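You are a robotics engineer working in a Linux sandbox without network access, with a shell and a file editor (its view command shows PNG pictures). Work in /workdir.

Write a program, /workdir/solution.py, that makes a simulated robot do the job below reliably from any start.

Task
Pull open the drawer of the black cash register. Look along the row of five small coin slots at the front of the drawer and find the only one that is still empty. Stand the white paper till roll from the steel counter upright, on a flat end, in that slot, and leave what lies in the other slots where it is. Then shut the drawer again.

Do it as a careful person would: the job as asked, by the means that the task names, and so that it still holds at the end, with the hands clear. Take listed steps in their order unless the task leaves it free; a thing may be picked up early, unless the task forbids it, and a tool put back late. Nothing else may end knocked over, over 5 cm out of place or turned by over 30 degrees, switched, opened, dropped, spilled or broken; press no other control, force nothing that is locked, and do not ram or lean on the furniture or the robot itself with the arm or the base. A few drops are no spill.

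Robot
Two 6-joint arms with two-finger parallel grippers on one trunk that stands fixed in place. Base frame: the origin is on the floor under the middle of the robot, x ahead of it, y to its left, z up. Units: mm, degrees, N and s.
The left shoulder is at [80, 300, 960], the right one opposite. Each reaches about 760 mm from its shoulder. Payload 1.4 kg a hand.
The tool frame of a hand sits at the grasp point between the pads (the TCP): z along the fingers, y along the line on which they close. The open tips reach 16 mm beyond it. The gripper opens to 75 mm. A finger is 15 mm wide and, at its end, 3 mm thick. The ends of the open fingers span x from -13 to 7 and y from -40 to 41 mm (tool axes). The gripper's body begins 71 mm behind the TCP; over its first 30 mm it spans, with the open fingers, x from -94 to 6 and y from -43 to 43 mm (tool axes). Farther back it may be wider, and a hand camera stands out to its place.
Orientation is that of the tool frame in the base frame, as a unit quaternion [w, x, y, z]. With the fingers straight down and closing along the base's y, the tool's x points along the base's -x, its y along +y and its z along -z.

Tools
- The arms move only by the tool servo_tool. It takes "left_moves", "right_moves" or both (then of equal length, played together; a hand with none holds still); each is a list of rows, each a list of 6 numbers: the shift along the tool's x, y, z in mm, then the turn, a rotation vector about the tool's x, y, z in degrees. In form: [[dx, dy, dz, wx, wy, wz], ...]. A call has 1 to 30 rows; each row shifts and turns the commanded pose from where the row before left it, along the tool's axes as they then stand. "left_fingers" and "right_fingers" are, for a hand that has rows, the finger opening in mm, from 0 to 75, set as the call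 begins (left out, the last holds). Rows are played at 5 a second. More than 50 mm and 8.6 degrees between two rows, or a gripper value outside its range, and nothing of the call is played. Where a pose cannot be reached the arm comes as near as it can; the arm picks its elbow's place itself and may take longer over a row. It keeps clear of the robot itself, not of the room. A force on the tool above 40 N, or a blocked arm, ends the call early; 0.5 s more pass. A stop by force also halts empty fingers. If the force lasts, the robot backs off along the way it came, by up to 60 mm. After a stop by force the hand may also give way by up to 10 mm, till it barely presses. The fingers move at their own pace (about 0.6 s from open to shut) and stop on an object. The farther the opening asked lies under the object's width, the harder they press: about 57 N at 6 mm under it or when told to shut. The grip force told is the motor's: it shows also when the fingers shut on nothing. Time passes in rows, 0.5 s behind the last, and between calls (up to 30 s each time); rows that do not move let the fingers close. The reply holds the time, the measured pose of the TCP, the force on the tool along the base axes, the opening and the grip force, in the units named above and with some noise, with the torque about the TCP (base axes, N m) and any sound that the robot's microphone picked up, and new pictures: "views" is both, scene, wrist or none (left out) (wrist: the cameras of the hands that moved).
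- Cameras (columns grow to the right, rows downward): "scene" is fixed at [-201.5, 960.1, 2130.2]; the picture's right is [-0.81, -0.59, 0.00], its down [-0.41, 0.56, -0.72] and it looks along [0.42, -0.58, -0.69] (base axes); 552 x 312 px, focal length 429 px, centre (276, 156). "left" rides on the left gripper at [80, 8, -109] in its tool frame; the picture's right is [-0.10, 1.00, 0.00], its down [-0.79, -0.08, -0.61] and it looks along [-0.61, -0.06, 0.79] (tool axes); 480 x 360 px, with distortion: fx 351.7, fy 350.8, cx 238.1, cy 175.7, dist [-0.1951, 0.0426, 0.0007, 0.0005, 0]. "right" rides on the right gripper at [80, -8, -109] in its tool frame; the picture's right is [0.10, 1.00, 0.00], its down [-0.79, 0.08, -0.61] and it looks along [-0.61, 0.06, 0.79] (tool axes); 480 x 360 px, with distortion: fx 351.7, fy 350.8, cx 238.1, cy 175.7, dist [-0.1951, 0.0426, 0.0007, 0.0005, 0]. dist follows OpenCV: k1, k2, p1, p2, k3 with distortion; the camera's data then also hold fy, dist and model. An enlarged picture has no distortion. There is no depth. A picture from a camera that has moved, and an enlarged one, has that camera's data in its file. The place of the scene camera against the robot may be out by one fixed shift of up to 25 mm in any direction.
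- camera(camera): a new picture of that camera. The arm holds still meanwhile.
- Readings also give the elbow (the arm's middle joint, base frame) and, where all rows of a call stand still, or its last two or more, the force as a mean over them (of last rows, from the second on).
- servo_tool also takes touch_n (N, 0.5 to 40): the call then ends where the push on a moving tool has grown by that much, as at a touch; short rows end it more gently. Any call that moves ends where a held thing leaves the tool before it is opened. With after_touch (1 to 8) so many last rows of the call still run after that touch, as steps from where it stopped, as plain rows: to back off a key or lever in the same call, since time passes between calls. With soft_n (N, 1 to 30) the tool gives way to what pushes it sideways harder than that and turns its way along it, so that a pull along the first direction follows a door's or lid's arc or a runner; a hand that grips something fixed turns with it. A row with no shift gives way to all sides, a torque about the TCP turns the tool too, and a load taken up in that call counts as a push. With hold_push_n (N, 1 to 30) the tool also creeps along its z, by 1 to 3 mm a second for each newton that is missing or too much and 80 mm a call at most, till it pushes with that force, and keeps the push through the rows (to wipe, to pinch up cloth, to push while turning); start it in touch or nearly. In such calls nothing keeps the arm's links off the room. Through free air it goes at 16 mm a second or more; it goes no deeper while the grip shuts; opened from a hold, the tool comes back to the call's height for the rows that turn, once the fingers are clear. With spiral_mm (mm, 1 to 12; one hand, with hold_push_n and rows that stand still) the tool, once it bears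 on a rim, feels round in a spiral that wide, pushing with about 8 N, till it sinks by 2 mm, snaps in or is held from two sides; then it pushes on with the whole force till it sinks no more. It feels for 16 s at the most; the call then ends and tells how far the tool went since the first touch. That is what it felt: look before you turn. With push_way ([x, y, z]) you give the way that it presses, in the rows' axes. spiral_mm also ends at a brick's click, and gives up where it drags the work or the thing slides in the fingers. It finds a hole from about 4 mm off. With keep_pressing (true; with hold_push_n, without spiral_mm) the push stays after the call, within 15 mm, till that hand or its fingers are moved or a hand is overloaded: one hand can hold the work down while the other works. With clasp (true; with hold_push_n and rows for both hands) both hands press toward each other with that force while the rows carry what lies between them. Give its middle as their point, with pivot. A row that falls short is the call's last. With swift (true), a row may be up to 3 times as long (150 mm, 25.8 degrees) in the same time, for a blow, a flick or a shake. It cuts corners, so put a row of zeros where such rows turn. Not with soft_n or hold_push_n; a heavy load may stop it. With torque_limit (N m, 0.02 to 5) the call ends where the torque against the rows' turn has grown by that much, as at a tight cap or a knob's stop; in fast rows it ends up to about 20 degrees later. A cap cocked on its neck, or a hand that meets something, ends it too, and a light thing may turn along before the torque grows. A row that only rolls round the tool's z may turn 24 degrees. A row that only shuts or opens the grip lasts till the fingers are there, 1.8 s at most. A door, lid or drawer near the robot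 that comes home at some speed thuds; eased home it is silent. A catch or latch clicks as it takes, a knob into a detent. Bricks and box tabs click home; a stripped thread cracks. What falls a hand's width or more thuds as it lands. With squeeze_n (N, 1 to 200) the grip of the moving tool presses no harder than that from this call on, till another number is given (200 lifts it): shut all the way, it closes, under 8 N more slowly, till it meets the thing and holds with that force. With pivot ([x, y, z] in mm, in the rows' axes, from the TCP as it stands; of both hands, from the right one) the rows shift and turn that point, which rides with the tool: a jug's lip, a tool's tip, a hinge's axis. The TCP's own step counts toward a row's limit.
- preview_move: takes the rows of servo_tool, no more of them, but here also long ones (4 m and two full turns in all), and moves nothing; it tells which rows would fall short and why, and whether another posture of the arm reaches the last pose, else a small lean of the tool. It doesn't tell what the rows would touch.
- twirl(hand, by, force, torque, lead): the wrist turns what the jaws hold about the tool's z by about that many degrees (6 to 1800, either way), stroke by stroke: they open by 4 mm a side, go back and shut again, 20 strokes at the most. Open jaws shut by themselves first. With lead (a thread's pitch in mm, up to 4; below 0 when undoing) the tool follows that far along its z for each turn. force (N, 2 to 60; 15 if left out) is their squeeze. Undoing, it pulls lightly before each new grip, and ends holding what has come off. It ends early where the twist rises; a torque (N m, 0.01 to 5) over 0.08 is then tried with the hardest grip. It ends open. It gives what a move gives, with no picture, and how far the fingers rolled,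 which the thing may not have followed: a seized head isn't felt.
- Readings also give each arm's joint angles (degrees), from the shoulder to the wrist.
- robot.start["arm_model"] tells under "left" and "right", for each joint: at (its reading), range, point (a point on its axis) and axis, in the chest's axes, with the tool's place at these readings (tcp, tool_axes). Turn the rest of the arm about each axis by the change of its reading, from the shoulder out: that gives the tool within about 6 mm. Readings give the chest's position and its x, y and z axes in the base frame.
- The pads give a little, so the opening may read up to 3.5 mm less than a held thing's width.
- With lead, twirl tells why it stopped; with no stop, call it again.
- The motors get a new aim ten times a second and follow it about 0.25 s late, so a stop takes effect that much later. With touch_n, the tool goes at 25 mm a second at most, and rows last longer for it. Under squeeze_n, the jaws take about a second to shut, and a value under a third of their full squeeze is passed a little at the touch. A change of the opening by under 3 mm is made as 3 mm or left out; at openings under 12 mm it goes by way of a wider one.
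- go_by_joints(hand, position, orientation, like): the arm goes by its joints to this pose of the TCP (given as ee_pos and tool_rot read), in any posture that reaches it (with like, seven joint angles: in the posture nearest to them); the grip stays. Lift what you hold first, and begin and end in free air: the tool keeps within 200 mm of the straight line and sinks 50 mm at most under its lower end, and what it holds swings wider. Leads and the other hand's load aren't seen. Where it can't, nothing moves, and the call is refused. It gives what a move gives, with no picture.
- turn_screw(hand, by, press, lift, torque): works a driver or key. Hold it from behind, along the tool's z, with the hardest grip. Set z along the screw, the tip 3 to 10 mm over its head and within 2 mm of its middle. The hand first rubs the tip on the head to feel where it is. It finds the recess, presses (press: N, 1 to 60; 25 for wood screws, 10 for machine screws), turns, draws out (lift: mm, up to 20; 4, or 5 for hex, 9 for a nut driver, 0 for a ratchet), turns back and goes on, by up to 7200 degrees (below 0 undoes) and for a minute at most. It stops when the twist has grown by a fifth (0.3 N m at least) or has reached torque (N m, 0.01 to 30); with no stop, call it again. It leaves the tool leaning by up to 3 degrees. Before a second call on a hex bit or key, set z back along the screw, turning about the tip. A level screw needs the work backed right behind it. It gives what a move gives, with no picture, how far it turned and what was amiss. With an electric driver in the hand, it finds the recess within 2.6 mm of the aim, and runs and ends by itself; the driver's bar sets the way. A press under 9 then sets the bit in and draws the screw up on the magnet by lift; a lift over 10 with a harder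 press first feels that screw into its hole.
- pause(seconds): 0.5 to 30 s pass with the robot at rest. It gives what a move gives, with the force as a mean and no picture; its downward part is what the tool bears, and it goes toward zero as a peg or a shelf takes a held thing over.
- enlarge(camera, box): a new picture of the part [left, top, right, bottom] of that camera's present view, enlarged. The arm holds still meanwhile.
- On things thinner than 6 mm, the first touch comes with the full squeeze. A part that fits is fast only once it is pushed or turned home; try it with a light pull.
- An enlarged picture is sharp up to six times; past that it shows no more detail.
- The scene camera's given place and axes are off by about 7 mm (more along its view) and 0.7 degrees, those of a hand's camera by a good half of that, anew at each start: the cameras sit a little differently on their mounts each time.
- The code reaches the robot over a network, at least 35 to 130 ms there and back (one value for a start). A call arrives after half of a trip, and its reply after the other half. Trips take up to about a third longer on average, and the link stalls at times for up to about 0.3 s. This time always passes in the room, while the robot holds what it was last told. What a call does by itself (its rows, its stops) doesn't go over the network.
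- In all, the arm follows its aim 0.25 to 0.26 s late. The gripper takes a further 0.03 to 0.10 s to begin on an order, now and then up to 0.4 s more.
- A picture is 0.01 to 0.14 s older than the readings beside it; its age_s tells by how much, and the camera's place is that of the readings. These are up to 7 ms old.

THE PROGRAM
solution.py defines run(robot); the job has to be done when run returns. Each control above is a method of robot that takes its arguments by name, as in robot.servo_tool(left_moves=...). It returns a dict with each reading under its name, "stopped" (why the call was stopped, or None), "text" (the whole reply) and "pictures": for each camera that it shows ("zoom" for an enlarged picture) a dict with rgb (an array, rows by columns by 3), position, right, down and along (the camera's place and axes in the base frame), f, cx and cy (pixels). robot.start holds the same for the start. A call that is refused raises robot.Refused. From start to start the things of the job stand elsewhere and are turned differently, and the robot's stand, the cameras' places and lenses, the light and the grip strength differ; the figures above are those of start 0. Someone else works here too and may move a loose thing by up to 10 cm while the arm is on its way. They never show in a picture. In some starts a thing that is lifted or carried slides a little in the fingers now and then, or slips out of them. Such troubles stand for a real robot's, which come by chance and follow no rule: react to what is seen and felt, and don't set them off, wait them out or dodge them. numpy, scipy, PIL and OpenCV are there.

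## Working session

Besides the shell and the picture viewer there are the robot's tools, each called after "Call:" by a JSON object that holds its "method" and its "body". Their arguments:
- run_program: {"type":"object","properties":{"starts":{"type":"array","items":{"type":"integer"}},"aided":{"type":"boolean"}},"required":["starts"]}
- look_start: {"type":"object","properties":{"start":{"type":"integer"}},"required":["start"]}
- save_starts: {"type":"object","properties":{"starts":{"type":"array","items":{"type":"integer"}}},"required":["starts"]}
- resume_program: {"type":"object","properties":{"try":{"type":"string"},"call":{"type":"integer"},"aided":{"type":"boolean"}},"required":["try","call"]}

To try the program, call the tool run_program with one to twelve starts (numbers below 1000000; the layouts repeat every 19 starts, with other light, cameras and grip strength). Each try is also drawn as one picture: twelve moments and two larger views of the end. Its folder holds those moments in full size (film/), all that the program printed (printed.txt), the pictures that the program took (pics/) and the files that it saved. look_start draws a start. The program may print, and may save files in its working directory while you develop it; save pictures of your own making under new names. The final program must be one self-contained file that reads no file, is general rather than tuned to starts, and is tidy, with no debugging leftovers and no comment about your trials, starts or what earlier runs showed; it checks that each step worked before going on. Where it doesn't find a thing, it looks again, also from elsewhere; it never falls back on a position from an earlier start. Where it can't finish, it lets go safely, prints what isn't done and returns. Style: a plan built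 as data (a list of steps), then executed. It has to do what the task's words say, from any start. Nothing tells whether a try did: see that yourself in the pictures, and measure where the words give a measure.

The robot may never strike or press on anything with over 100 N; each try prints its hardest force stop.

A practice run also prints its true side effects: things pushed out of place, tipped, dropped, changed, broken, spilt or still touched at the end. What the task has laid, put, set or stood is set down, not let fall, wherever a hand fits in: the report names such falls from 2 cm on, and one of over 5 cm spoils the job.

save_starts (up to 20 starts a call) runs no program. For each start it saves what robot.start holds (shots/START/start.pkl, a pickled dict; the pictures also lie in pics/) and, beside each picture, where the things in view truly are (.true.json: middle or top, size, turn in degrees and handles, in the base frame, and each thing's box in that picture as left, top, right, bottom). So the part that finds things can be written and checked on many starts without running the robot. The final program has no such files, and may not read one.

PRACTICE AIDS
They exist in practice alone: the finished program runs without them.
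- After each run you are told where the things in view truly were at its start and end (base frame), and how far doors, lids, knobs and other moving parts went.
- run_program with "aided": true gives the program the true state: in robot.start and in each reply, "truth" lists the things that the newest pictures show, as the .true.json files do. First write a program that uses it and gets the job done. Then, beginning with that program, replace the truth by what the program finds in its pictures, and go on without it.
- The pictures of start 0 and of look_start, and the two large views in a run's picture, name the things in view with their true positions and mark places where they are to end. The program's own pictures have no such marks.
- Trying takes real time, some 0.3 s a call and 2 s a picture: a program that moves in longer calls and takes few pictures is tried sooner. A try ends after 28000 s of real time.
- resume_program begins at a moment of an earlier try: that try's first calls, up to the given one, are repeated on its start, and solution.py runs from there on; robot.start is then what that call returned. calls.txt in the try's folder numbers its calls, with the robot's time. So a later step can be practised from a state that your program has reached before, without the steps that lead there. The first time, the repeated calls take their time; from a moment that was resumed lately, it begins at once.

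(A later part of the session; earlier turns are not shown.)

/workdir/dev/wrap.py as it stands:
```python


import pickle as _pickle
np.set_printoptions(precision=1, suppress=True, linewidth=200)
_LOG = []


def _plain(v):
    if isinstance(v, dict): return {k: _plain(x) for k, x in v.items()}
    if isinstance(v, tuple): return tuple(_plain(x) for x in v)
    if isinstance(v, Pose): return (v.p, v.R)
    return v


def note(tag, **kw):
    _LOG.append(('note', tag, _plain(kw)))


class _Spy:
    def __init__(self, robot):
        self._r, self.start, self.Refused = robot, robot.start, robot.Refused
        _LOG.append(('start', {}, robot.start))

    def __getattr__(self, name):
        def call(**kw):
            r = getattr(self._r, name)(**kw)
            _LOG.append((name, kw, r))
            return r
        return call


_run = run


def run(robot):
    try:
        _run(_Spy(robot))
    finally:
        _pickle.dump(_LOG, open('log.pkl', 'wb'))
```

```bash
cd /workdir && ls && ls dev && wc -l dev/vision.py dev/arm.py dev/job.py dev/wrap.py && cat mk.sh && cat dev/job.py
```

```text
dev
mk.sh
pics
runs
shots
solution.py
start0
tmp
aims.py
arm.py
arm_018.py
arm_old.py
ba.py
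base.py
clear.py
diag1.py
diag2.py
diag3.py
e1.py
e2.py
e3.py
e4.py
e5.py
fing.py
fitf.py
fric.py
front.py
front2.py
front3.py
front4.py
hyst.py
inhand.py
job.py
job1.py
job2.py
job_018.py
job_019.py
job_025.py
job_032.py
kin.py
layouts.py
lib.py
logs.py
notes.py
obs.py
obs2.py
obs3.py
obs4.py
obs5.py
overlap.py
pe.py
plan1.py
reach2.py
sag.py
sheet.py
slips.py
sum.py
t1.py
t2.py
t3.py
t4.py
t5.py
t6.py
t7.py
tok.py
trials.py
tv1.py
tv2.py
tv3.py
v0.py
v9.py
vision.py
wrap.py
wy.py
  379 dev/vision.py
  211 dev/arm.py
  487 dev/job.py
   39 dev/wrap.py
 1116 total
#!/bin/sh
cd /workdir && cat dev/vision.py dev/arm.py dev/job.py dev/wrap.py > solution.py


# ---------------------------------------------------------------- the job

REGISTER_VIEWS = [Pose([474, -295, 1290], slant(45, 13, 131)), Pose([420, -200, 1230], slant(15, 15, 100))]
ROLL_VIEWS = [Pose([325, 295, 1130], slant(-12, 60, 10)), Pose([237, 373, 1189], slant(20, 40, 96)),
              Pose([234, 213, 1166], slant(-33, 39, -108))]
HANDLE_AXES, HANDLE_HEIGHT, HANDLE_DEPTH = slant(0, 13, 88), 59, 21
HANDLE_GAP, HANDLE_PLAY = 54, 6  # the open fingers come in this wide, and this much under the handle's middle
GRASP_HEIGHT = 21  # the fingers take a standing roll this much over its centre, so that they stay over the dividers
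SLOT_HEADING = -25  # the way that they point at the slot
HOVER = 76  # the roll crosses the drawer's walls this high over its seat

Cylinder = namedtuple('Cylinder', 'centre axis')  # the roll in the base frame, or as it is held, in the tool frame


def check(condition, trouble):
    if not condition:
        raise Trouble(trouble)


def freely(stopped):
    check(not stopped, f'a move was cut short: {stopped}')


def upright(pose):
    """The pose stood level on the counter."""
    return Pose([*pose.p[:2], COUNTER], rot(azimuth(pose.R[:, 0]) * UP))


def levelling(axis):
    """The small turn that makes an axis vertical."""
    return rot(np.degrees(np.cross(axis, UP)))


def holding(hold, centre, heading, lean=0.0):
    """The pose of a hand that has the roll at that place, upright but for a lean."""
    axes = slant(heading, np.degrees(np.arctan2(-hold.axis[2], -hold.axis[0])))
    axes = rot(-lean * axes[:, 1]) @ levelling(axes @ hold.axis) @ axes
    return Pose(centre - axes @ hold.centre, axes)


def tilt(axis):
    return np.degrees(np.arccos(min(abs(axis[2]), 1)))


def azimuth(vector):
    return np.degrees(np.arctan2(vector[1], vector[0]))


def backward(pose):
    """The level direction from the fingertips toward the wrist."""
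    return unit(pose.R[:, 2] * [-1, -1, 0])


def cheapest(options, extra):
    """Of (cost, option) pairs, the cheapest once a further cost, which is slow to find, is added; else (inf, None)."""
    least, best = np.inf, None
    for cost, option in sorted(options, key=lambda pair: pair[0]):
        if cost >= least:
            break
        cost += extra(option)
        if cost < least:
            least, best = cost, option
    return least, best


class Job:
    """What is known of the register and the roll, and the steps that change it.

    The right hand works the drawer and watches the slot; the left hand carries the roll."""

    def __init__(self, robot):
        self.robot, self.left, self.right = robot, Arm(robot, 'left'), Arm(robot, 'right')
        self.register = self.handle_bias = self.shut_at = self.slot = self.roll = self.held = None
        self.opening = self.along = 0.0

    @property
    def drawer(self):
        return Pose(self.register([-self.opening, 0, 0]), self.register.R)

    @property
    def seat(self):
        """Where the roll's centre is to be."""
        return self.drawer([SLOT_X + 2, self.slot, SLOT_FLOOR + ROLL_HALF])

    def raise_hands(self, attempt):
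        for hand in (self.left, self.right):
            freely(hand.move(Pose([*hand.pose.p[:2] - [10, 0], COUNTER + 145], slant(0, 68))))
        freely(self.left.move(ROLL_VIEWS[0]))

    # ---- the drawer

    def sight_keys(self):
        view = self.right.look()
        seen = spot_keypad(view)
        if seen is None:
            return None
        seen = fit_register(view, seen)[0]
        closer = self.right.look_closer(view, seen(KEYS.mean(0) + 1.35 * (KEYS - KEYS.mean(0))))
        seen, _, share, _ = fit_register(closer, seen)
        note('keys', share=share, p=seen.p, r=rotvec(seen.R))
        return seen if share > 0.6 else None

    def find_register(self, attempt):
        freely(self.right.swing(REGISTER_VIEWS[attempt % len(REGISTER_VIEWS)]))
        seen = self.sight_keys()
        check(seen, 'the register is not to be seen')
        self.register = upright(seen)
        self.right.correct(seen, self.register)
        self.along = np.clip(-100 - self.register.p[1], -40, 40)

    def at_handle(self, shift):
        return Pose(self.drawer(np.add([0, self.along, HANDLE_HEIGHT], shift)), self.register.R @ HANDLE_AXES)

    def feel_forward(self, way, force):
        """Push the right hand on along the drawer's runners, by that way or till something holds it.

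        The joints' friction can feel like a touch, so a stop counts only when repeated. Returns whether it clicked."""
        hand, inward = self.right, self.register.R[:, 0]
        start, went, stuck = hand.pose, -np.inf, 0
        for _ in range(10):
            stopped = hand.move(Pose(start.p + way * inward, start.R), 5, touch_n=force + 4 * stuck)
            before, went = went, (hand.pose.p - start.p) @ inward
            stuck = stuck + 1 if went - before < 2.5 else 0
            if 'click' in hand.reply['text']:
                return True
            if not stopped or stuck == 2:
                break
        return False

    def grip_handle(self):
        """Shut the fingers. If they have the handle, take the hand to be where the handle is; else open them."""
        hand = self.right
        gripped = 20 < hand.grip(0) < 34
        note('grip', w=hand.width, p=self.drawer.local(hand.pose.p))
        if gripped:
            self.note_handle()
        else:
            hand.grip(HANDLE_GAP)
        return gripped

    def note_handle(self):
        hand = self.right
        self.handle_bias = hand.shift + self.at_handle([0, 0, HANDLE_PLAY]).p - hand.pose.p, hand.turn

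    def take_handle(self, attempt):
        """Slip the upper finger in between the handle and the top of the drawer's front, and grip."""
        hand, rise = self.right, 0
        if self.opening:
            self.shut_drawer(0)
        freely(hand.swing(self.at_handle([-120, 30, 160]), fingers=HANDLE_GAP))
        seen = self.sight_keys()
        if seen is not None:
            hand.correct(seen, self.register)
        for _ in range(5):
            freely(hand.move(self.at_handle([-70, 0, rise])))
            freely(hand.settle(self.at_handle([-45, 0, rise]), 4))
            freely(hand.settle(self.at_handle([-30, 0, rise]), 3))
            self.feel_forward(55, 9)
            note('touch', p=self.register.local(hand.pose.p), rise=rise)
            if self.register.local(hand.pose.p)[0] < -12:
                rise += 8
            elif self.grip_handle():
                self.shut_at = hand.read.p
                return
            else:
                rise -= 8
        hand.nudge(-70 * self.register.R[:, 0])
        raise Trouble('the handle is not in the fingers')

    def leave_handle(self, back):
        hand = self.right
        hand.grip(HANDLE_GAP)
        freely(hand.nudge(-back * self.register.R[:, 0]))
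        freely(hand.nudge(130 * UP + 30 * self.register.R[:, 0]))

    def pull_drawer(self, attempt):
        hand, start, out = self.right, self.right.pose, -self.register.R[:, 0]
        way = next((way for way in range(288, 230, -6) if hand.bend(Pose(start.p + way * out, start.R))), 230)
        for _ in range(3):
            stopped = hand.nudge((way - self.opening) * out, 14, soft_n=8)
            self.opening = (hand.pose.p - start.p) @ out
            if not stopped or hand.width < 20:
                break
        note('pulled', way=way, d=hand.pose.p - start.p, w=hand.width, f=hand.reading('contact_force'))
        opened = hand.width > 20 and self.opening > 215
        if opened:
            # The runners' direction and the hand's own readings place the register better than a camera does.
            turn = rot(np.degrees(np.cross(out, unit(hand.pose.p - start.p))) * UP)
            place = self.shut_at + turn @ (self.register.p - start.p)
            self.register, hand.turn = upright(Pose(place, turn @ self.register.R)), turn @ hand.turn
        self.note_handle()
        hand.shift = self.handle_bias[0]
        self.leave_handle(30)
        check(opened, 'the drawer did not come out')

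    def shut_drawer(self, attempt):
        """Ease the drawer home by its handle, or failing a grip with the fingertips, and press till the catch clicks."""
        hand, inward = self.right, self.register.R[:, 0]
        hand.shift, hand.turn = self.handle_bias
        freely(hand.swing(self.at_handle([-10, 0, 130]), fingers=HANDLE_GAP))
        freely(hand.move(self.at_handle([-32, 0, 50])))
        freely(hand.settle(self.at_handle([-32, 0, 0]), 2.5))
        hand.move(self.at_handle([3, 0, 0]), 5)
        home = self.shut_at
        if not self.grip_handle():
            hand.move(self.at_handle([-35, 0, 0]))
            hand.grip(0)
            home = home - HANDLE_DEPTH * inward
        hand.nudge(max((home - hand.read.p) @ inward - 35, 0) * inward, 11, soft_n=8)
        for force in (14, 22, 30):
            click = self.feel_forward((home - hand.read.p) @ inward + 20 + force / 2, force)
            note('shut', click=click, f=force, p=hand.read.p - home, w=hand.width)
            if click:
                break
        left = (home - hand.read.p) @ inward
        self.opening = 0.0 if click or left < 5 else left
        self.leave_handle(100)
        check(not self.opening, 'the drawer does not shut')

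    # ---- the slots

    def watch(self, y, aside=0):
        """Take the right hand's camera to where it sees into the slot at that y, and return its view."""
        hand = self.right
        place = self.drawer([SLOT_X - 47 + aside, y - 207, 306])
        freely(hand.swing(Pose(place, self.register.R @ slant(56 + aside / 4, 20, 142)), fingers=0))
        view = hand.look()
        seen = fit_register(view, spot_keypad(view) or self.register)[0]
        seen, opening, keys, dividers = fit_register(view, seen, self.opening, (10, 8, 5, 3, 3, 2))
        note('drawer', keys=keys, div=dividers, o=opening, p=seen.p, r=rotvec(seen.R))
        check(keys > 0.5 and dividers > 0.6, 'the slots are not to be seen')
        self.opening = opening
        hand.correct(seen, self.register)
        return hand.view(hand.reply['pictures'][hand.side])

    def find_slot(self, attempt):
        view = self.watch(SLOT_Y[1], (0, -30, 25)[attempt % 3])
        contents = slot_contents(view, self.drawer)
        note('contents', c=contents)
        emptiest, following = np.sort(contents)[:2]
        check(emptiest < 0.75 * following, 'no slot looks clearly empty')
        self.slot = SLOT_Y[contents.argmin()]
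        if self.slot != SLOT_Y[1]:
            self.watch(self.slot)

    # ---- choosing the left hand's poses

    def overlap(self, pose, opening):
        """How much higher a hand at that pose has to be to clear the counter and the drawer's walls."""
        x, y, z = self.drawer.local(pose(underside(opening))).T[:, :, None]
        within = (x > WALLS[:, 0]) & (x < WALLS[:, 1]) & (y > WALLS[:, 2]) & (y < WALLS[:, 3])
        return max((np.where(within, WALLS[:, 4], 6) - z).max(), 0)

    def strain(self, pose, up):
        """A cost for how far the left arm has to stretch to be that high over a pose."""
        bend = self.left.bend(Pose(pose.p + up * UP, pose.R))
        return 0.5 * max(50 - bend, 0) if bend else np.inf

    def beside_drawer(self, point):
        """How far a point is to the left of the drawer."""
        return self.drawer.local(point)[1] - DRAWER_HALF

    def lean_at_slot(self, hold):
        """The cost, and the least lean, with which the arm can put a roll that is held so into the slot."""
        def pose(lean):
            return holding(hold, self.seat, SLOT_HEADING, lean)

        options = [(1.5 * abs(lean) + self.overlap(pose(lean), 44), lean) for lean in range(-16, 17, 4)]
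        return cheapest([option for option in options if option[0] < 40], lambda lean: self.strain(pose(lean), HOVER))

    def grasp(self):
        """A grasp across the roll, clear of the walls, that suits the slot if the roll stands; or None."""
        centre, axis = self.roll
        outward, standing = azimuth(centre - self.left.chain.point[0]), tilt(axis) < 20
        headings = outward + np.arange(-75, 31, 15) if standing else azimuth(axis) + grid([-180, 0, 180], [-12, 0, 12]).sum(1)
        options = []
        for heading, pitch in grid(headings[np.abs(headings - outward) < 110], np.arange(24, 53, 4)):
            axes = slant(heading, pitch)
            pose = Pose(centre + GRASP_HEIGHT * axis[2] * axis - 3 * rot(heading * UP)[:, 0], axes)
            lift = self.overlap(pose, self.gape())
            liking = 0.1 * abs(heading - outward) + 0.2 * abs(pitch - 44) if standing else abs(axes[:, 1] @ axis) * 30 + 0.3 * pitch
            if lift < 9 + tilt(axis) / 10:
                options.append((2 * lift + liking, Pose(pose.p + min(lift, 2 + tilt(axis) / 12) * UP, axes)))

        def ease(pose):
            cost = self.strain(pose, 25)
            if standing and cost < np.inf:
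                cost += self.lean_at_slot(Cylinder(pose.local(centre), axis @ pose.R))[0]
            return cost

        return cheapest(options, ease)[1]

    def gape(self):
        """How wide the fingers open for the roll."""
        return 75 if self.beside_drawer(self.roll.centre) > 0 else 62

    def pose_aside(self):
        """The pose that has the held roll on the counter beside the drawer, as upright as the arm can."""
        options = []
        for heading, pitch in grid(np.arange(-120, 121, 15), np.arange(28, 130, 4)):
            axes = slant(heading, pitch)
            lean = np.radians(tilt(axes @ self.held.axis))
            centre = self.drawer([SLOT_X + 15, DRAWER_HALF + 170, ROLL_HALF * np.cos(lean) + ROLL_RADIUS * np.sin(lean)])
            pose = Pose(centre - axes @ self.held.centre, axes)
            options.append((max(np.degrees(lean) - 5, 0) * 2 + 0.05 * abs(heading) + 5 * self.overlap(pose, 75), pose))
        return cheapest(options, lambda pose: self.strain(pose, 30))[1]

    # ---- the roll

    def note_roll(self, seen):
        """Take the roll to be where it was seen. On the counter, its true height and uprightness correct the hand.

        From afar, its height tells the camera's pitch better than its outline does."""
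        hand = self.left
        note('roll', c=seen and seen.centre, a=seen and seen.axis * 57.3, m=seen and tuple(seen[2:]))
        check(seen, 'the roll is not to be seen')
        on_counter, axis = self.beside_drawer(seen.centre) > 0, seen.axis * np.copysign(1, seen.axis[2])
        check(seen.outline > (0.6 if on_counter else 0.45) and seen.contrast > 0.25, 'the roll is not where it was')
        turn = levelling(axis) if on_counter and tilt(axis) < 12 else np.eye(3)
        level = COUNTER + ROLL_HALF + (0 if on_counter else 33)
        ray = turn @ (seen.centre - hand.pose.p)
        if norm(ray) > 220:
            rise = np.arcsin((level - hand.pose.p[2]) / norm(ray)) - np.arcsin(ray[2] / norm(ray))
            turn = rot(np.degrees(rise) * unit(np.cross(ray, UP))) @ turn
        centre = hand.pose.p + turn @ (seen.centre - hand.pose.p)
        centre[2] = level if on_counter else np.clip(centre[2], level - 10, level + 25)
        hand.correct(Pose(seen.centre, np.eye(3)), Pose(centre, turn))
        self.roll = Cylinder(centre, turn @ axis)

    def withdraw(self, opening):
        """Open the left hand and take it up and back, clear of the roll."""
        hand, self.held = self.left, None
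        hand.relax()
        hand.grip(opening)
        hand.nudge(25 * UP + 5 * backward(hand.pose), 8)
        hand.nudge(max(COUNTER + 150 - hand.pose.p[2], 10) * UP + 40 * backward(hand.pose))

    def let_go(self):
        """Set the roll, if it is still held, down on the counter, and take the hand away."""
        hand = self.left
        pose = self.held and 40 < hand.width < 54 and self.pose_aside()
        if pose:
            hand.nudge(max(COUNTER + 145 - hand.pose.p[2], 0) * UP, 10)
            hand.move(Pose(pose.p + 70 * UP, hand.pose.R), 16)
            hand.move(Pose(pose.p + 45 * UP, pose.R), 16)
            hand.settle(Pose(pose.p + 25 * UP, pose.R), 5)
            hand.move(Pose(pose.p - 4 * UP, pose.R), 4)
            note('aside', p=pose, got=hand.pose, f=hand.reading('contact_force'))
        if self.held or hand.pose.p[2] < COUNTER + 135:
            self.withdraw(75 if pose else float(np.clip(hand.width, 59, 75)))
        hand.shift, hand.turn = np.zeros(3), np.eye(3)

    def find_roll(self, attempt):
        hand = self.left
        self.let_go()
        for place in ROLL_VIEWS:
            if norm(hand.pose.p - place.p) > 20:
                freely((hand.move if hand.pose.p[2] < COUNTER + 200 else hand.swing)(place, fingers=75))
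            seen = spot_roll(hand.look(), COUNTER + ROLL_HALF)
            if seen:
                break
        self.note_roll(seen)

    def pick_roll(self, attempt):
        """Come at the roll in stages, over its height, and look again at each, in case it has been moved."""
        hand = self.left
        for back, up, steeper in ((100, 50, 16), (45, 25, 8), (0, 0, 0)):
            grasp = self.grasp()
            check(grasp or back > 50, 'the roll or the slot is out of reach')
            grasp = grasp or Pose(self.roll.centre + 60 * UP, slant(-15, 30))
            if self.beside_drawer(self.roll.centre) < 60:
                up *= 1.5
            stages = [Pose(grasp.p + up * UP + back * backward(grasp), grasp.R @ rot([0, more, 0])) for more in range(steeper, -9, -4)]
            stage = next((stage for stage in stages if hand.bend(stage)), stages[0])
            freely(hand.settle(stage, 2 + up / 10, 26 if back > 50 else 10, fingers=self.gape()))
            if back:
                self.note_roll(track_roll(hand.look(), *self.roll, 25))
        check(42 < hand.grip(0) < 53, 'the roll is not in the fingers')
        note('grasp', w=hand.width, rel=hand.pose.p - self.roll.centre, pitch=np.degrees(np.arcsin(-grasp.R[2, 2])), head=azimuth(grasp.R[:, 2]), q=hand.joints)
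        self.held = Cylinder(hand.pose.local(self.roll.centre) * [1, 0, 1], unit(self.roll.axis @ hand.pose.R * [1, 0, 1]))
        up = 25 if self.beside_drawer(self.roll.centre) > 70 else self.seat[2] + HOVER - self.roll.centre[2]
        self.carry(Pose(hand.pose.p + up * UP + 5 * backward(grasp), grasp.R), 8)

    def carry(self, pose, step, within=np.inf):
        hand = self.left
        stopped = hand.settle(pose, within, step)
        note('carry', q=hand.joints, e=hand.pose.p - pose.p, w=hand.width)
        check(hand.width > 40 and 'left the tool' not in (stopped or ''), 'the roll slipped out of the fingers')
        freely(stopped)

    def lean(self):
        lean = self.lean_at_slot(self.held)[1]
        note('lean', lean=lean)
        check(lean is not None, 'the roll sits askew in the fingers')
        return lean

    def sight_held(self):
        """Correct the left hand, and the roll's tilt in it, by where the right hand's camera sees the roll."""
        hand = self.left
        centre, axis = hand.pose(self.held.centre), hand.pose.R @ self.held.axis
        view = self.right.look()
        seen = track_roll(view, centre, axis, 35, 15)
        seen = fit_roll(self.right.look_closer(view, seen.centre + grid(*[[-35, 35]] * 3)), seen.centre, seen.axis)
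        note('observed', c=seen.centre - self.seat, d=seen.centre - centre, a=seen.axis * 57.3, m=tuple(seen[2:]))
        check(seen.outline > 0.4, 'the roll in the hand is not to be seen')
        hand.shift = hand.shift + seen.centre - centre
        self.held = self.held._replace(axis=seen.axis @ hand.pose.R)
        return seen

    def bring_roll(self, attempt):
        """Carry the roll low over the counter to the drawer's side, then up and across to the slot."""
        lean, (x, _, _) = self.lean(), self.drawer.local(self.roll.centre)
        if self.beside_drawer(self.roll.centre) > 70:
            for place in ([min(x, SLOT_X + 50), DRAWER_HALF + 75, ROLL_HALF + 35],
                          [SLOT_X + 15, DRAWER_HALF + 45, SLOT_FLOOR + ROLL_HALF + HOVER]):
                self.carry(holding(self.held, self.drawer(place), SLOT_HEADING, lean), 20)
        self.carry(holding(self.held, self.seat + HOVER * UP, SLOT_HEADING, lean), 20, 8)
        self.sight_held()

    def stand_roll(self, attempt):
        """Line the roll up just over the slot, lower it till it rests, and let go."""
        hand, seat = self.left, self.seat
        for _ in range(5):
            lean = self.lean()
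            self.carry(holding(self.held, seat + 46 * UP, SLOT_HEADING, lean), 12, [4, 1.5, 4])
            seen = self.sight_held()
            off = np.abs((seen.centre - seat) @ self.register.R)
            if off[0] > 8 or off[1] > 3 or tilt(seen.axis) > abs(lean) + 5:
                continue
            for up, most in ((24, 32), (-3, 15)):
                self.carry(holding(self.held, seat + up * UP, SLOT_HEADING, lean), 4)
                note('down', h=hand.pose(self.held.centre) - seat, f=hand.reading('contact_force'), up=up)
                if hand.pose(self.held.centre)[2] > seat[2] + most:
                    break
            else:
                note('release', s=self.right.look() and 0)
                return self.withdraw(58)
        raise Trouble('the roll does not go into the slot')

    def check_roll(self, attempt):
        """With the left hand away, the right hand's camera has to see the roll upright on the floor of the slot."""
        freely(self.left.move(ROLL_VIEWS[0], fingers=75))
        view = self.right.look()
        seen = track_roll(view, self.seat, UP, 18)
        closer = self.right.look_closer(view, self.seat + grid(*[[-45, 45]] * 3))
        seen = fit_roll(closer, seen.centre, UP, above=COUNTER + DIVIDER_TOP - 4)
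        note('observed', c=seen.centre - self.seat, a=seen.axis * 57.3, m=tuple(seen[2:]))
        off = np.abs((seen.centre - self.seat) @ self.register.R)
        check(seen.outline > 0.65 and seen.core > 0.2 and tilt(seen.axis) < 11 and (off < [30, 12, 10]).all(),
              'the roll does not stand in the slot')


Step = namedtuple('Step', 'aim action tries retry_from')
PLAN = [
    Step('raise the hands', Job.raise_hands, 2, Job.raise_hands),
    Step('find the register', Job.find_register, 4, Job.find_register),
    Step('take the handle', Job.take_handle, 3, Job.find_register),
    Step('pull the drawer open', Job.pull_drawer, 3, Job.take_handle),
    Step('find the empty slot', Job.find_slot, 3, Job.find_slot),
    Step('find the roll', Job.find_roll, 3, Job.find_roll),
    Step('pick up the roll', Job.pick_roll, 10, Job.find_roll),
    Step('bring the roll over the slot', Job.bring_roll, 10, Job.find_roll),
    Step('stand the roll in the slot', Job.stand_roll, 5, Job.find_roll),
    Step('see that the roll stands', Job.check_roll, 3, Job.find_roll),
    Step('shut the drawer', Job.shut_drawer, 3, Job.shut_drawer),
]


def run(robot):
    job, failures, index = Job(robot), [0] * len(PLAN), 0
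    while index < len(PLAN):
        step = PLAN[index]
        try:
            step.action(job, failures[index])
            index += 1
        except (Trouble, robot.Refused) as trouble:
            print(f'{step.aim}: {trouble}')
            note('trouble', step=step.aim, why=str(trouble)[:80])
            failures[index] += 1
            if failures[index] == step.tries:
                job.let_go()
                print('Not done: ' + '; '.join(step.aim for step in PLAN[index:]))
                return
            index = [other.action for other in PLAN].index(step.retry_from)
    print('The roll stands in the empty slot and the drawer is shut.')
```

```bash
cd /workdir && cat dev/arm.py && cat dev/wrap.py
```

```text
# ---------------------------------------------------------------- the arms

FRICTION = np.array([0.2, 0.75, 0.6, 0.4, 0.4, 0.35])  # degrees by which each joint trails its command


class Trouble(Exception):
    """A step did not work."""


def slant(heading, pitch, roll=0.0):
    """Tool axes for fingers that point along a heading, pitched down, closing level, then rolled (degrees)."""
    return rot([0, 0, heading]) @ rot([0, 90 + pitch, 0]) @ rot([0, 0, roll])


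def between(start, end, shift, angle):
    """Poses on the straight way to the end, at most that many mm and degrees apart."""
    turn = rotvec(end.R @ start.R.T)
    shares = np.linspace(0, 1, int(max(norm(end.p - start.p) / shift, norm(turn) / angle)) + 2)[1:]
    return [Pose(start.p + t * (end.p - start.p), rot(t * turn) @ start.R) for t in shares]


def underside(opening):
    """Points under the fingers, on the gripper's body and round the hand's camera (tool axes)."""
    z, across, side = grid(np.arange(-71, 17, 3), np.linspace(0, 1, 6), [-1, 1]).T
    y = side * (opening / 2 + across * np.interp(z, [-71, -46, -14, 16], [8, 21, 9, 2]))
    camera = [80, 8, -109] + grid(*[np.linspace(-13, 13, 6)] * 3) @ rot([0, -37.7, 0]).T
    return np.r_[np.c_[np.full(len(z), 6.6), y, z], grid([-94, 6], [-43, 43], [-71]), camera]


class Chain:
    """Kinematics of an arm, in the base frame."""

    def __init__(self, start, side):
        model = {name: np.array(value) for name, value in start['arm_model'][side].items()}
        chest = Pose(start['chest position'], np.transpose(start['chest axes']))
        self.used = norm(model['axis']) > 0.5
        self.at, self.range = model['at'][self.used], model['range'][self.used]
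        self.axis, self.point = unit(model['axis'][self.used]) @ chest.R.T, chest(model['point'][self.used])
        self.tool = Pose(chest(model['tcp']), chest.R @ Rotation.from_matrix(model['tool_axes'].T).as_matrix())

    def forward(self, q):
        p, R = self.tool.p, self.tool.R
        for turn, point in zip(rot(self.axis * (q - self.at)[:, None])[::-1], self.point[::-1]):
            p, R = point + turn @ (p - point), turn @ R
        return Pose(p, R)

    def nearest(self, pose, guess, margin=0.0):
        """The joint angles that come nearest to a pose, and by how much they miss it."""
        low, high = self.range[:, 0] + margin * np.array([3, 3, 24, 3, 3, 1]), self.range[:, 1] - 2 * margin

        def misses(q):
            got = self.forward(q)
            return np.r_[got.p - pose.p, 3 * rotvec(got.R @ pose.R.T)]

        result = least_squares(misses, np.clip(guess, low + 0.1, high - 0.1), bounds=(low, high), max_nfev=40, xtol=1e-5)
        return result.x, norm(result.fun)

    def inverse(self, pose, guess):
        """Joint angles for a pose, clear of the joints' ends and of the stretched elbow, or None."""
        for start in (guess, self.at):
            q, miss = self.nearest(pose, start, margin=1.0)
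            if miss < 0.5:
                return q
        return None


class Arm:
    """One arm. Its methods take and give true poses: the readings, corrected by what the cameras last showed."""

    def __init__(self, robot, side):
        self.robot, self.side, self.reply = robot, side, robot.start
        self.chain = Chain(robot.start, side)
        self.aim, self.lead, self.sag, self.friction = self.read, np.zeros(6), np.zeros(6), FRICTION
        self.shift, self.turn = np.zeros(3), np.eye(3)
        view = View(robot.start['pictures'][side])
        self.eye = self.read.local(view.p) + camera_offset(view, self.read)

    def reading(self, name):
        return np.array(self.reply[f'{self.side}_{name}'], float)

    @property
    def read(self):
        return Pose(self.reading('ee_pos'), Rotation.from_quat(np.roll(self.reading('tool_rot'), -1)).as_matrix())

    @property
    def pose(self):
        return Pose(self.read.p + self.shift, self.turn @ self.read.R)

    @property
    def joints(self):
        return self.chain.nearest(self.read, self.reading('joint angles')[self.chain.used])[0]

    def as_read(self, pose):
        return Pose(pose.p - self.shift, self.turn.T @ pose.R)

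    @property
    def width(self):
        return float(self.reading('opening'))

    def bend(self, pose):
        """The elbow's angle at a pose, or 0 if it is out of reach."""
        q = self.chain.inverse(self.as_read(pose), self.joints)
        return 0 if q is None else q[2]

    def correct(self, seen, known):
        """Something that was taken to lie at `seen` lies at `known`: the hand is off by as much."""
        self.shift = known(seen.local(self.pose.p)) - self.read.p
        self.turn = known.R @ seen.R.T @ self.turn

    def play(self, poses, fingers=None, **options):
        """Run through commanded poses. Returns why the call was stopped, or None."""
        for first in range(0, len(poses), 30):
            path = [self.aim] + poses[first:first + 30]
            rows = [np.r_[a.local(b.p), rotvec(a.R.T @ b.R)].tolist() for a, b in zip(path, path[1:])]
            orders = {f'{self.side}_moves': rows, **({} if fingers is None else {f'{self.side}_fingers': fingers})}
            self.reply = self.robot.servo_tool(**orders, **options)
            stopped = self.reply['stopped'] or ('out of reach' if 'out of reach' in self.reply['text'] else None)
            self.aim = path[-1]
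            if stopped or 'soft_n' in options:
                self.aim, self.lead = self.read, np.zeros(6)
            if stopped:
                return stopped
        return None

    def follow(self, path, step, **options):
        """Take the joints along a path, easing in and out, by at most `step` mm a row.

        Each joint is led by its sag, and by its friction in the way that it turns."""
        poses, turn = [self.chain.forward(q) for q in path], min(step / 4, 4.5)
        lengths = [max(norm(b.p - a.p) / step, norm(rotvec(b.R @ a.R.T)) / turn, np.abs(change).max() / (1.2 * turn))
                   for a, b, change in zip(poses, poses[1:], np.diff(path, axis=0))]
        count = int(sum(lengths)) + 3
        pace = np.minimum(3, np.minimum(np.arange(count + 1) + 1, np.arange(count, -1, -1)))
        marks = np.cumsum(pace) / pace.sum() * sum(lengths)
        rows = np.transpose([np.interp(marks, np.cumsum([0] + lengths), joint) for joint in np.transpose(path)])
        self.sag = np.clip(self.chain.nearest(self.aim, path[0])[0] - path[0] - self.friction * self.lead, -3, 3)
        aims = []
        for before, after in zip([path[0], *rows], rows):
            self.lead = np.clip(self.lead + (after - before) / 0.08, -1, 1)
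            aims.append(self.chain.forward(after + self.sag + self.friction * self.lead))
        stopped = self.play(between(self.aim, aims[0], 40, 7) + aims[1:], **options)
        if not stopped and 'soft_n' not in options and norm(self.read.p - poses[-1].p) > 35:
            self.relax()
            return 'the hand is held up'
        return stopped

    def move(self, pose, step=26, **options):
        """Go straight to a pose."""
        path = [self.joints]
        for waypoint in between(self.read, self.as_read(pose), 15, 4):
            path.append(self.chain.nearest(waypoint, path[-1])[0])
        return self.follow(path, step, **options)

    def nudge(self, shift, step=20, **options):
        return self.move(Pose(self.pose.p + shift, self.pose.R), step, **options)

    def settle(self, pose, within, step=12, **options):
        """Go to a pose, and correct the soft joints till they are about within that much of it along each axis.

        How far a joint that turns back overshoots or falls short tells its friction."""
        for attempt in range(5):
            lead = self.lead
            stopped = self.move(pose, step, **options)
            if attempt and not stopped:
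                miss = self.joints - self.chain.nearest(self.as_read(pose), self.joints)[0]
                self.friction = np.clip(self.friction - 0.15 * miss * (self.lead - lead), 0.3 * FRICTION, 1.6 * FRICTION)
            if stopped or (np.abs(self.pose.p - pose.p) < np.multiply(within, 1 + attempt / 4)).all():
                break
            step = min(step, 8)
        note('settle', side=self.side, n=attempt + 1, e=self.pose.p - pose.p, within=within, fr=self.friction)
        return stopped

    def swing(self, pose, **options):
        """Go to a pose along a straight line of the joints."""
        end = self.chain.inverse(self.as_read(pose), self.joints)
        if end is None:
            raise Trouble(f'the {self.side} hand cannot reach {pose.p.round()}')
        return self.follow(np.linspace(self.joints, end, 40), 26, **options)

    def relax(self):
        """After a move into contact, take the command back to where the arm is, so that it presses no more."""
        self.lead = np.zeros(6)
        aim = self.chain.forward(self.joints + self.sag)
        self.play(between(self.aim, aim, 20, 4) + [aim])

    def grip(self, opening, **options):
        self.play([self.aim] * 4, fingers=opening, **options)
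        return self.width

    def view(self, picture):
        view = View(picture)
        view.p = self.pose(self.eye)
        view.R = self.turn @ view.R
        return view

    def look(self):
        self.play([self.aim], views='wrist')
        return self.view(self.reply['pictures'][self.side])

    def look_closer(self, view, points):
        return self.view(enlarge(self.robot, self.side, view, points))


def enlarge(robot, camera, view, points):
    """An enlarged picture of the part of a view that holds these points."""
    uv = view.project(points)
    low = np.clip(uv.min(0) - 8, 0, view.size - 30)
    high = np.clip(uv.max(0) + 8, low + 30, view.size)
    return robot.enlarge(camera=camera, box=[int(v) for v in np.r_[low, high]])['pictures']['zoom']


import pickle as _pickle
np.set_printoptions(precision=1, suppress=True, linewidth=200)
_LOG = []


def _plain(v):
    if isinstance(v, dict): return {k: _plain(x) for k, x in v.items()}
    if isinstance(v, tuple): return tuple(_plain(x) for x in v)
    if isinstance(v, Pose): return (v.p, v.R)
    return v


def note(tag, **kw):
    _LOG.append(('note', tag, _plain(kw)))


class _Spy:
    def __init__(self, robot):
        self._r, self.start, self.Refused = robot, robot.start, robot.Refused
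        _LOG.append(('start', {}, robot.start))

    def __getattr__(self, name):
        def call(**kw):
            r = getattr(self._r, name)(**kw)
            _LOG.append((name, kw, r))
            return r
        return call


_run = run


def run(robot):
    try:
        _run(_Spy(robot))
    finally:
        _pickle.dump(_LOG, open('log.pkl', 'wb'))
```

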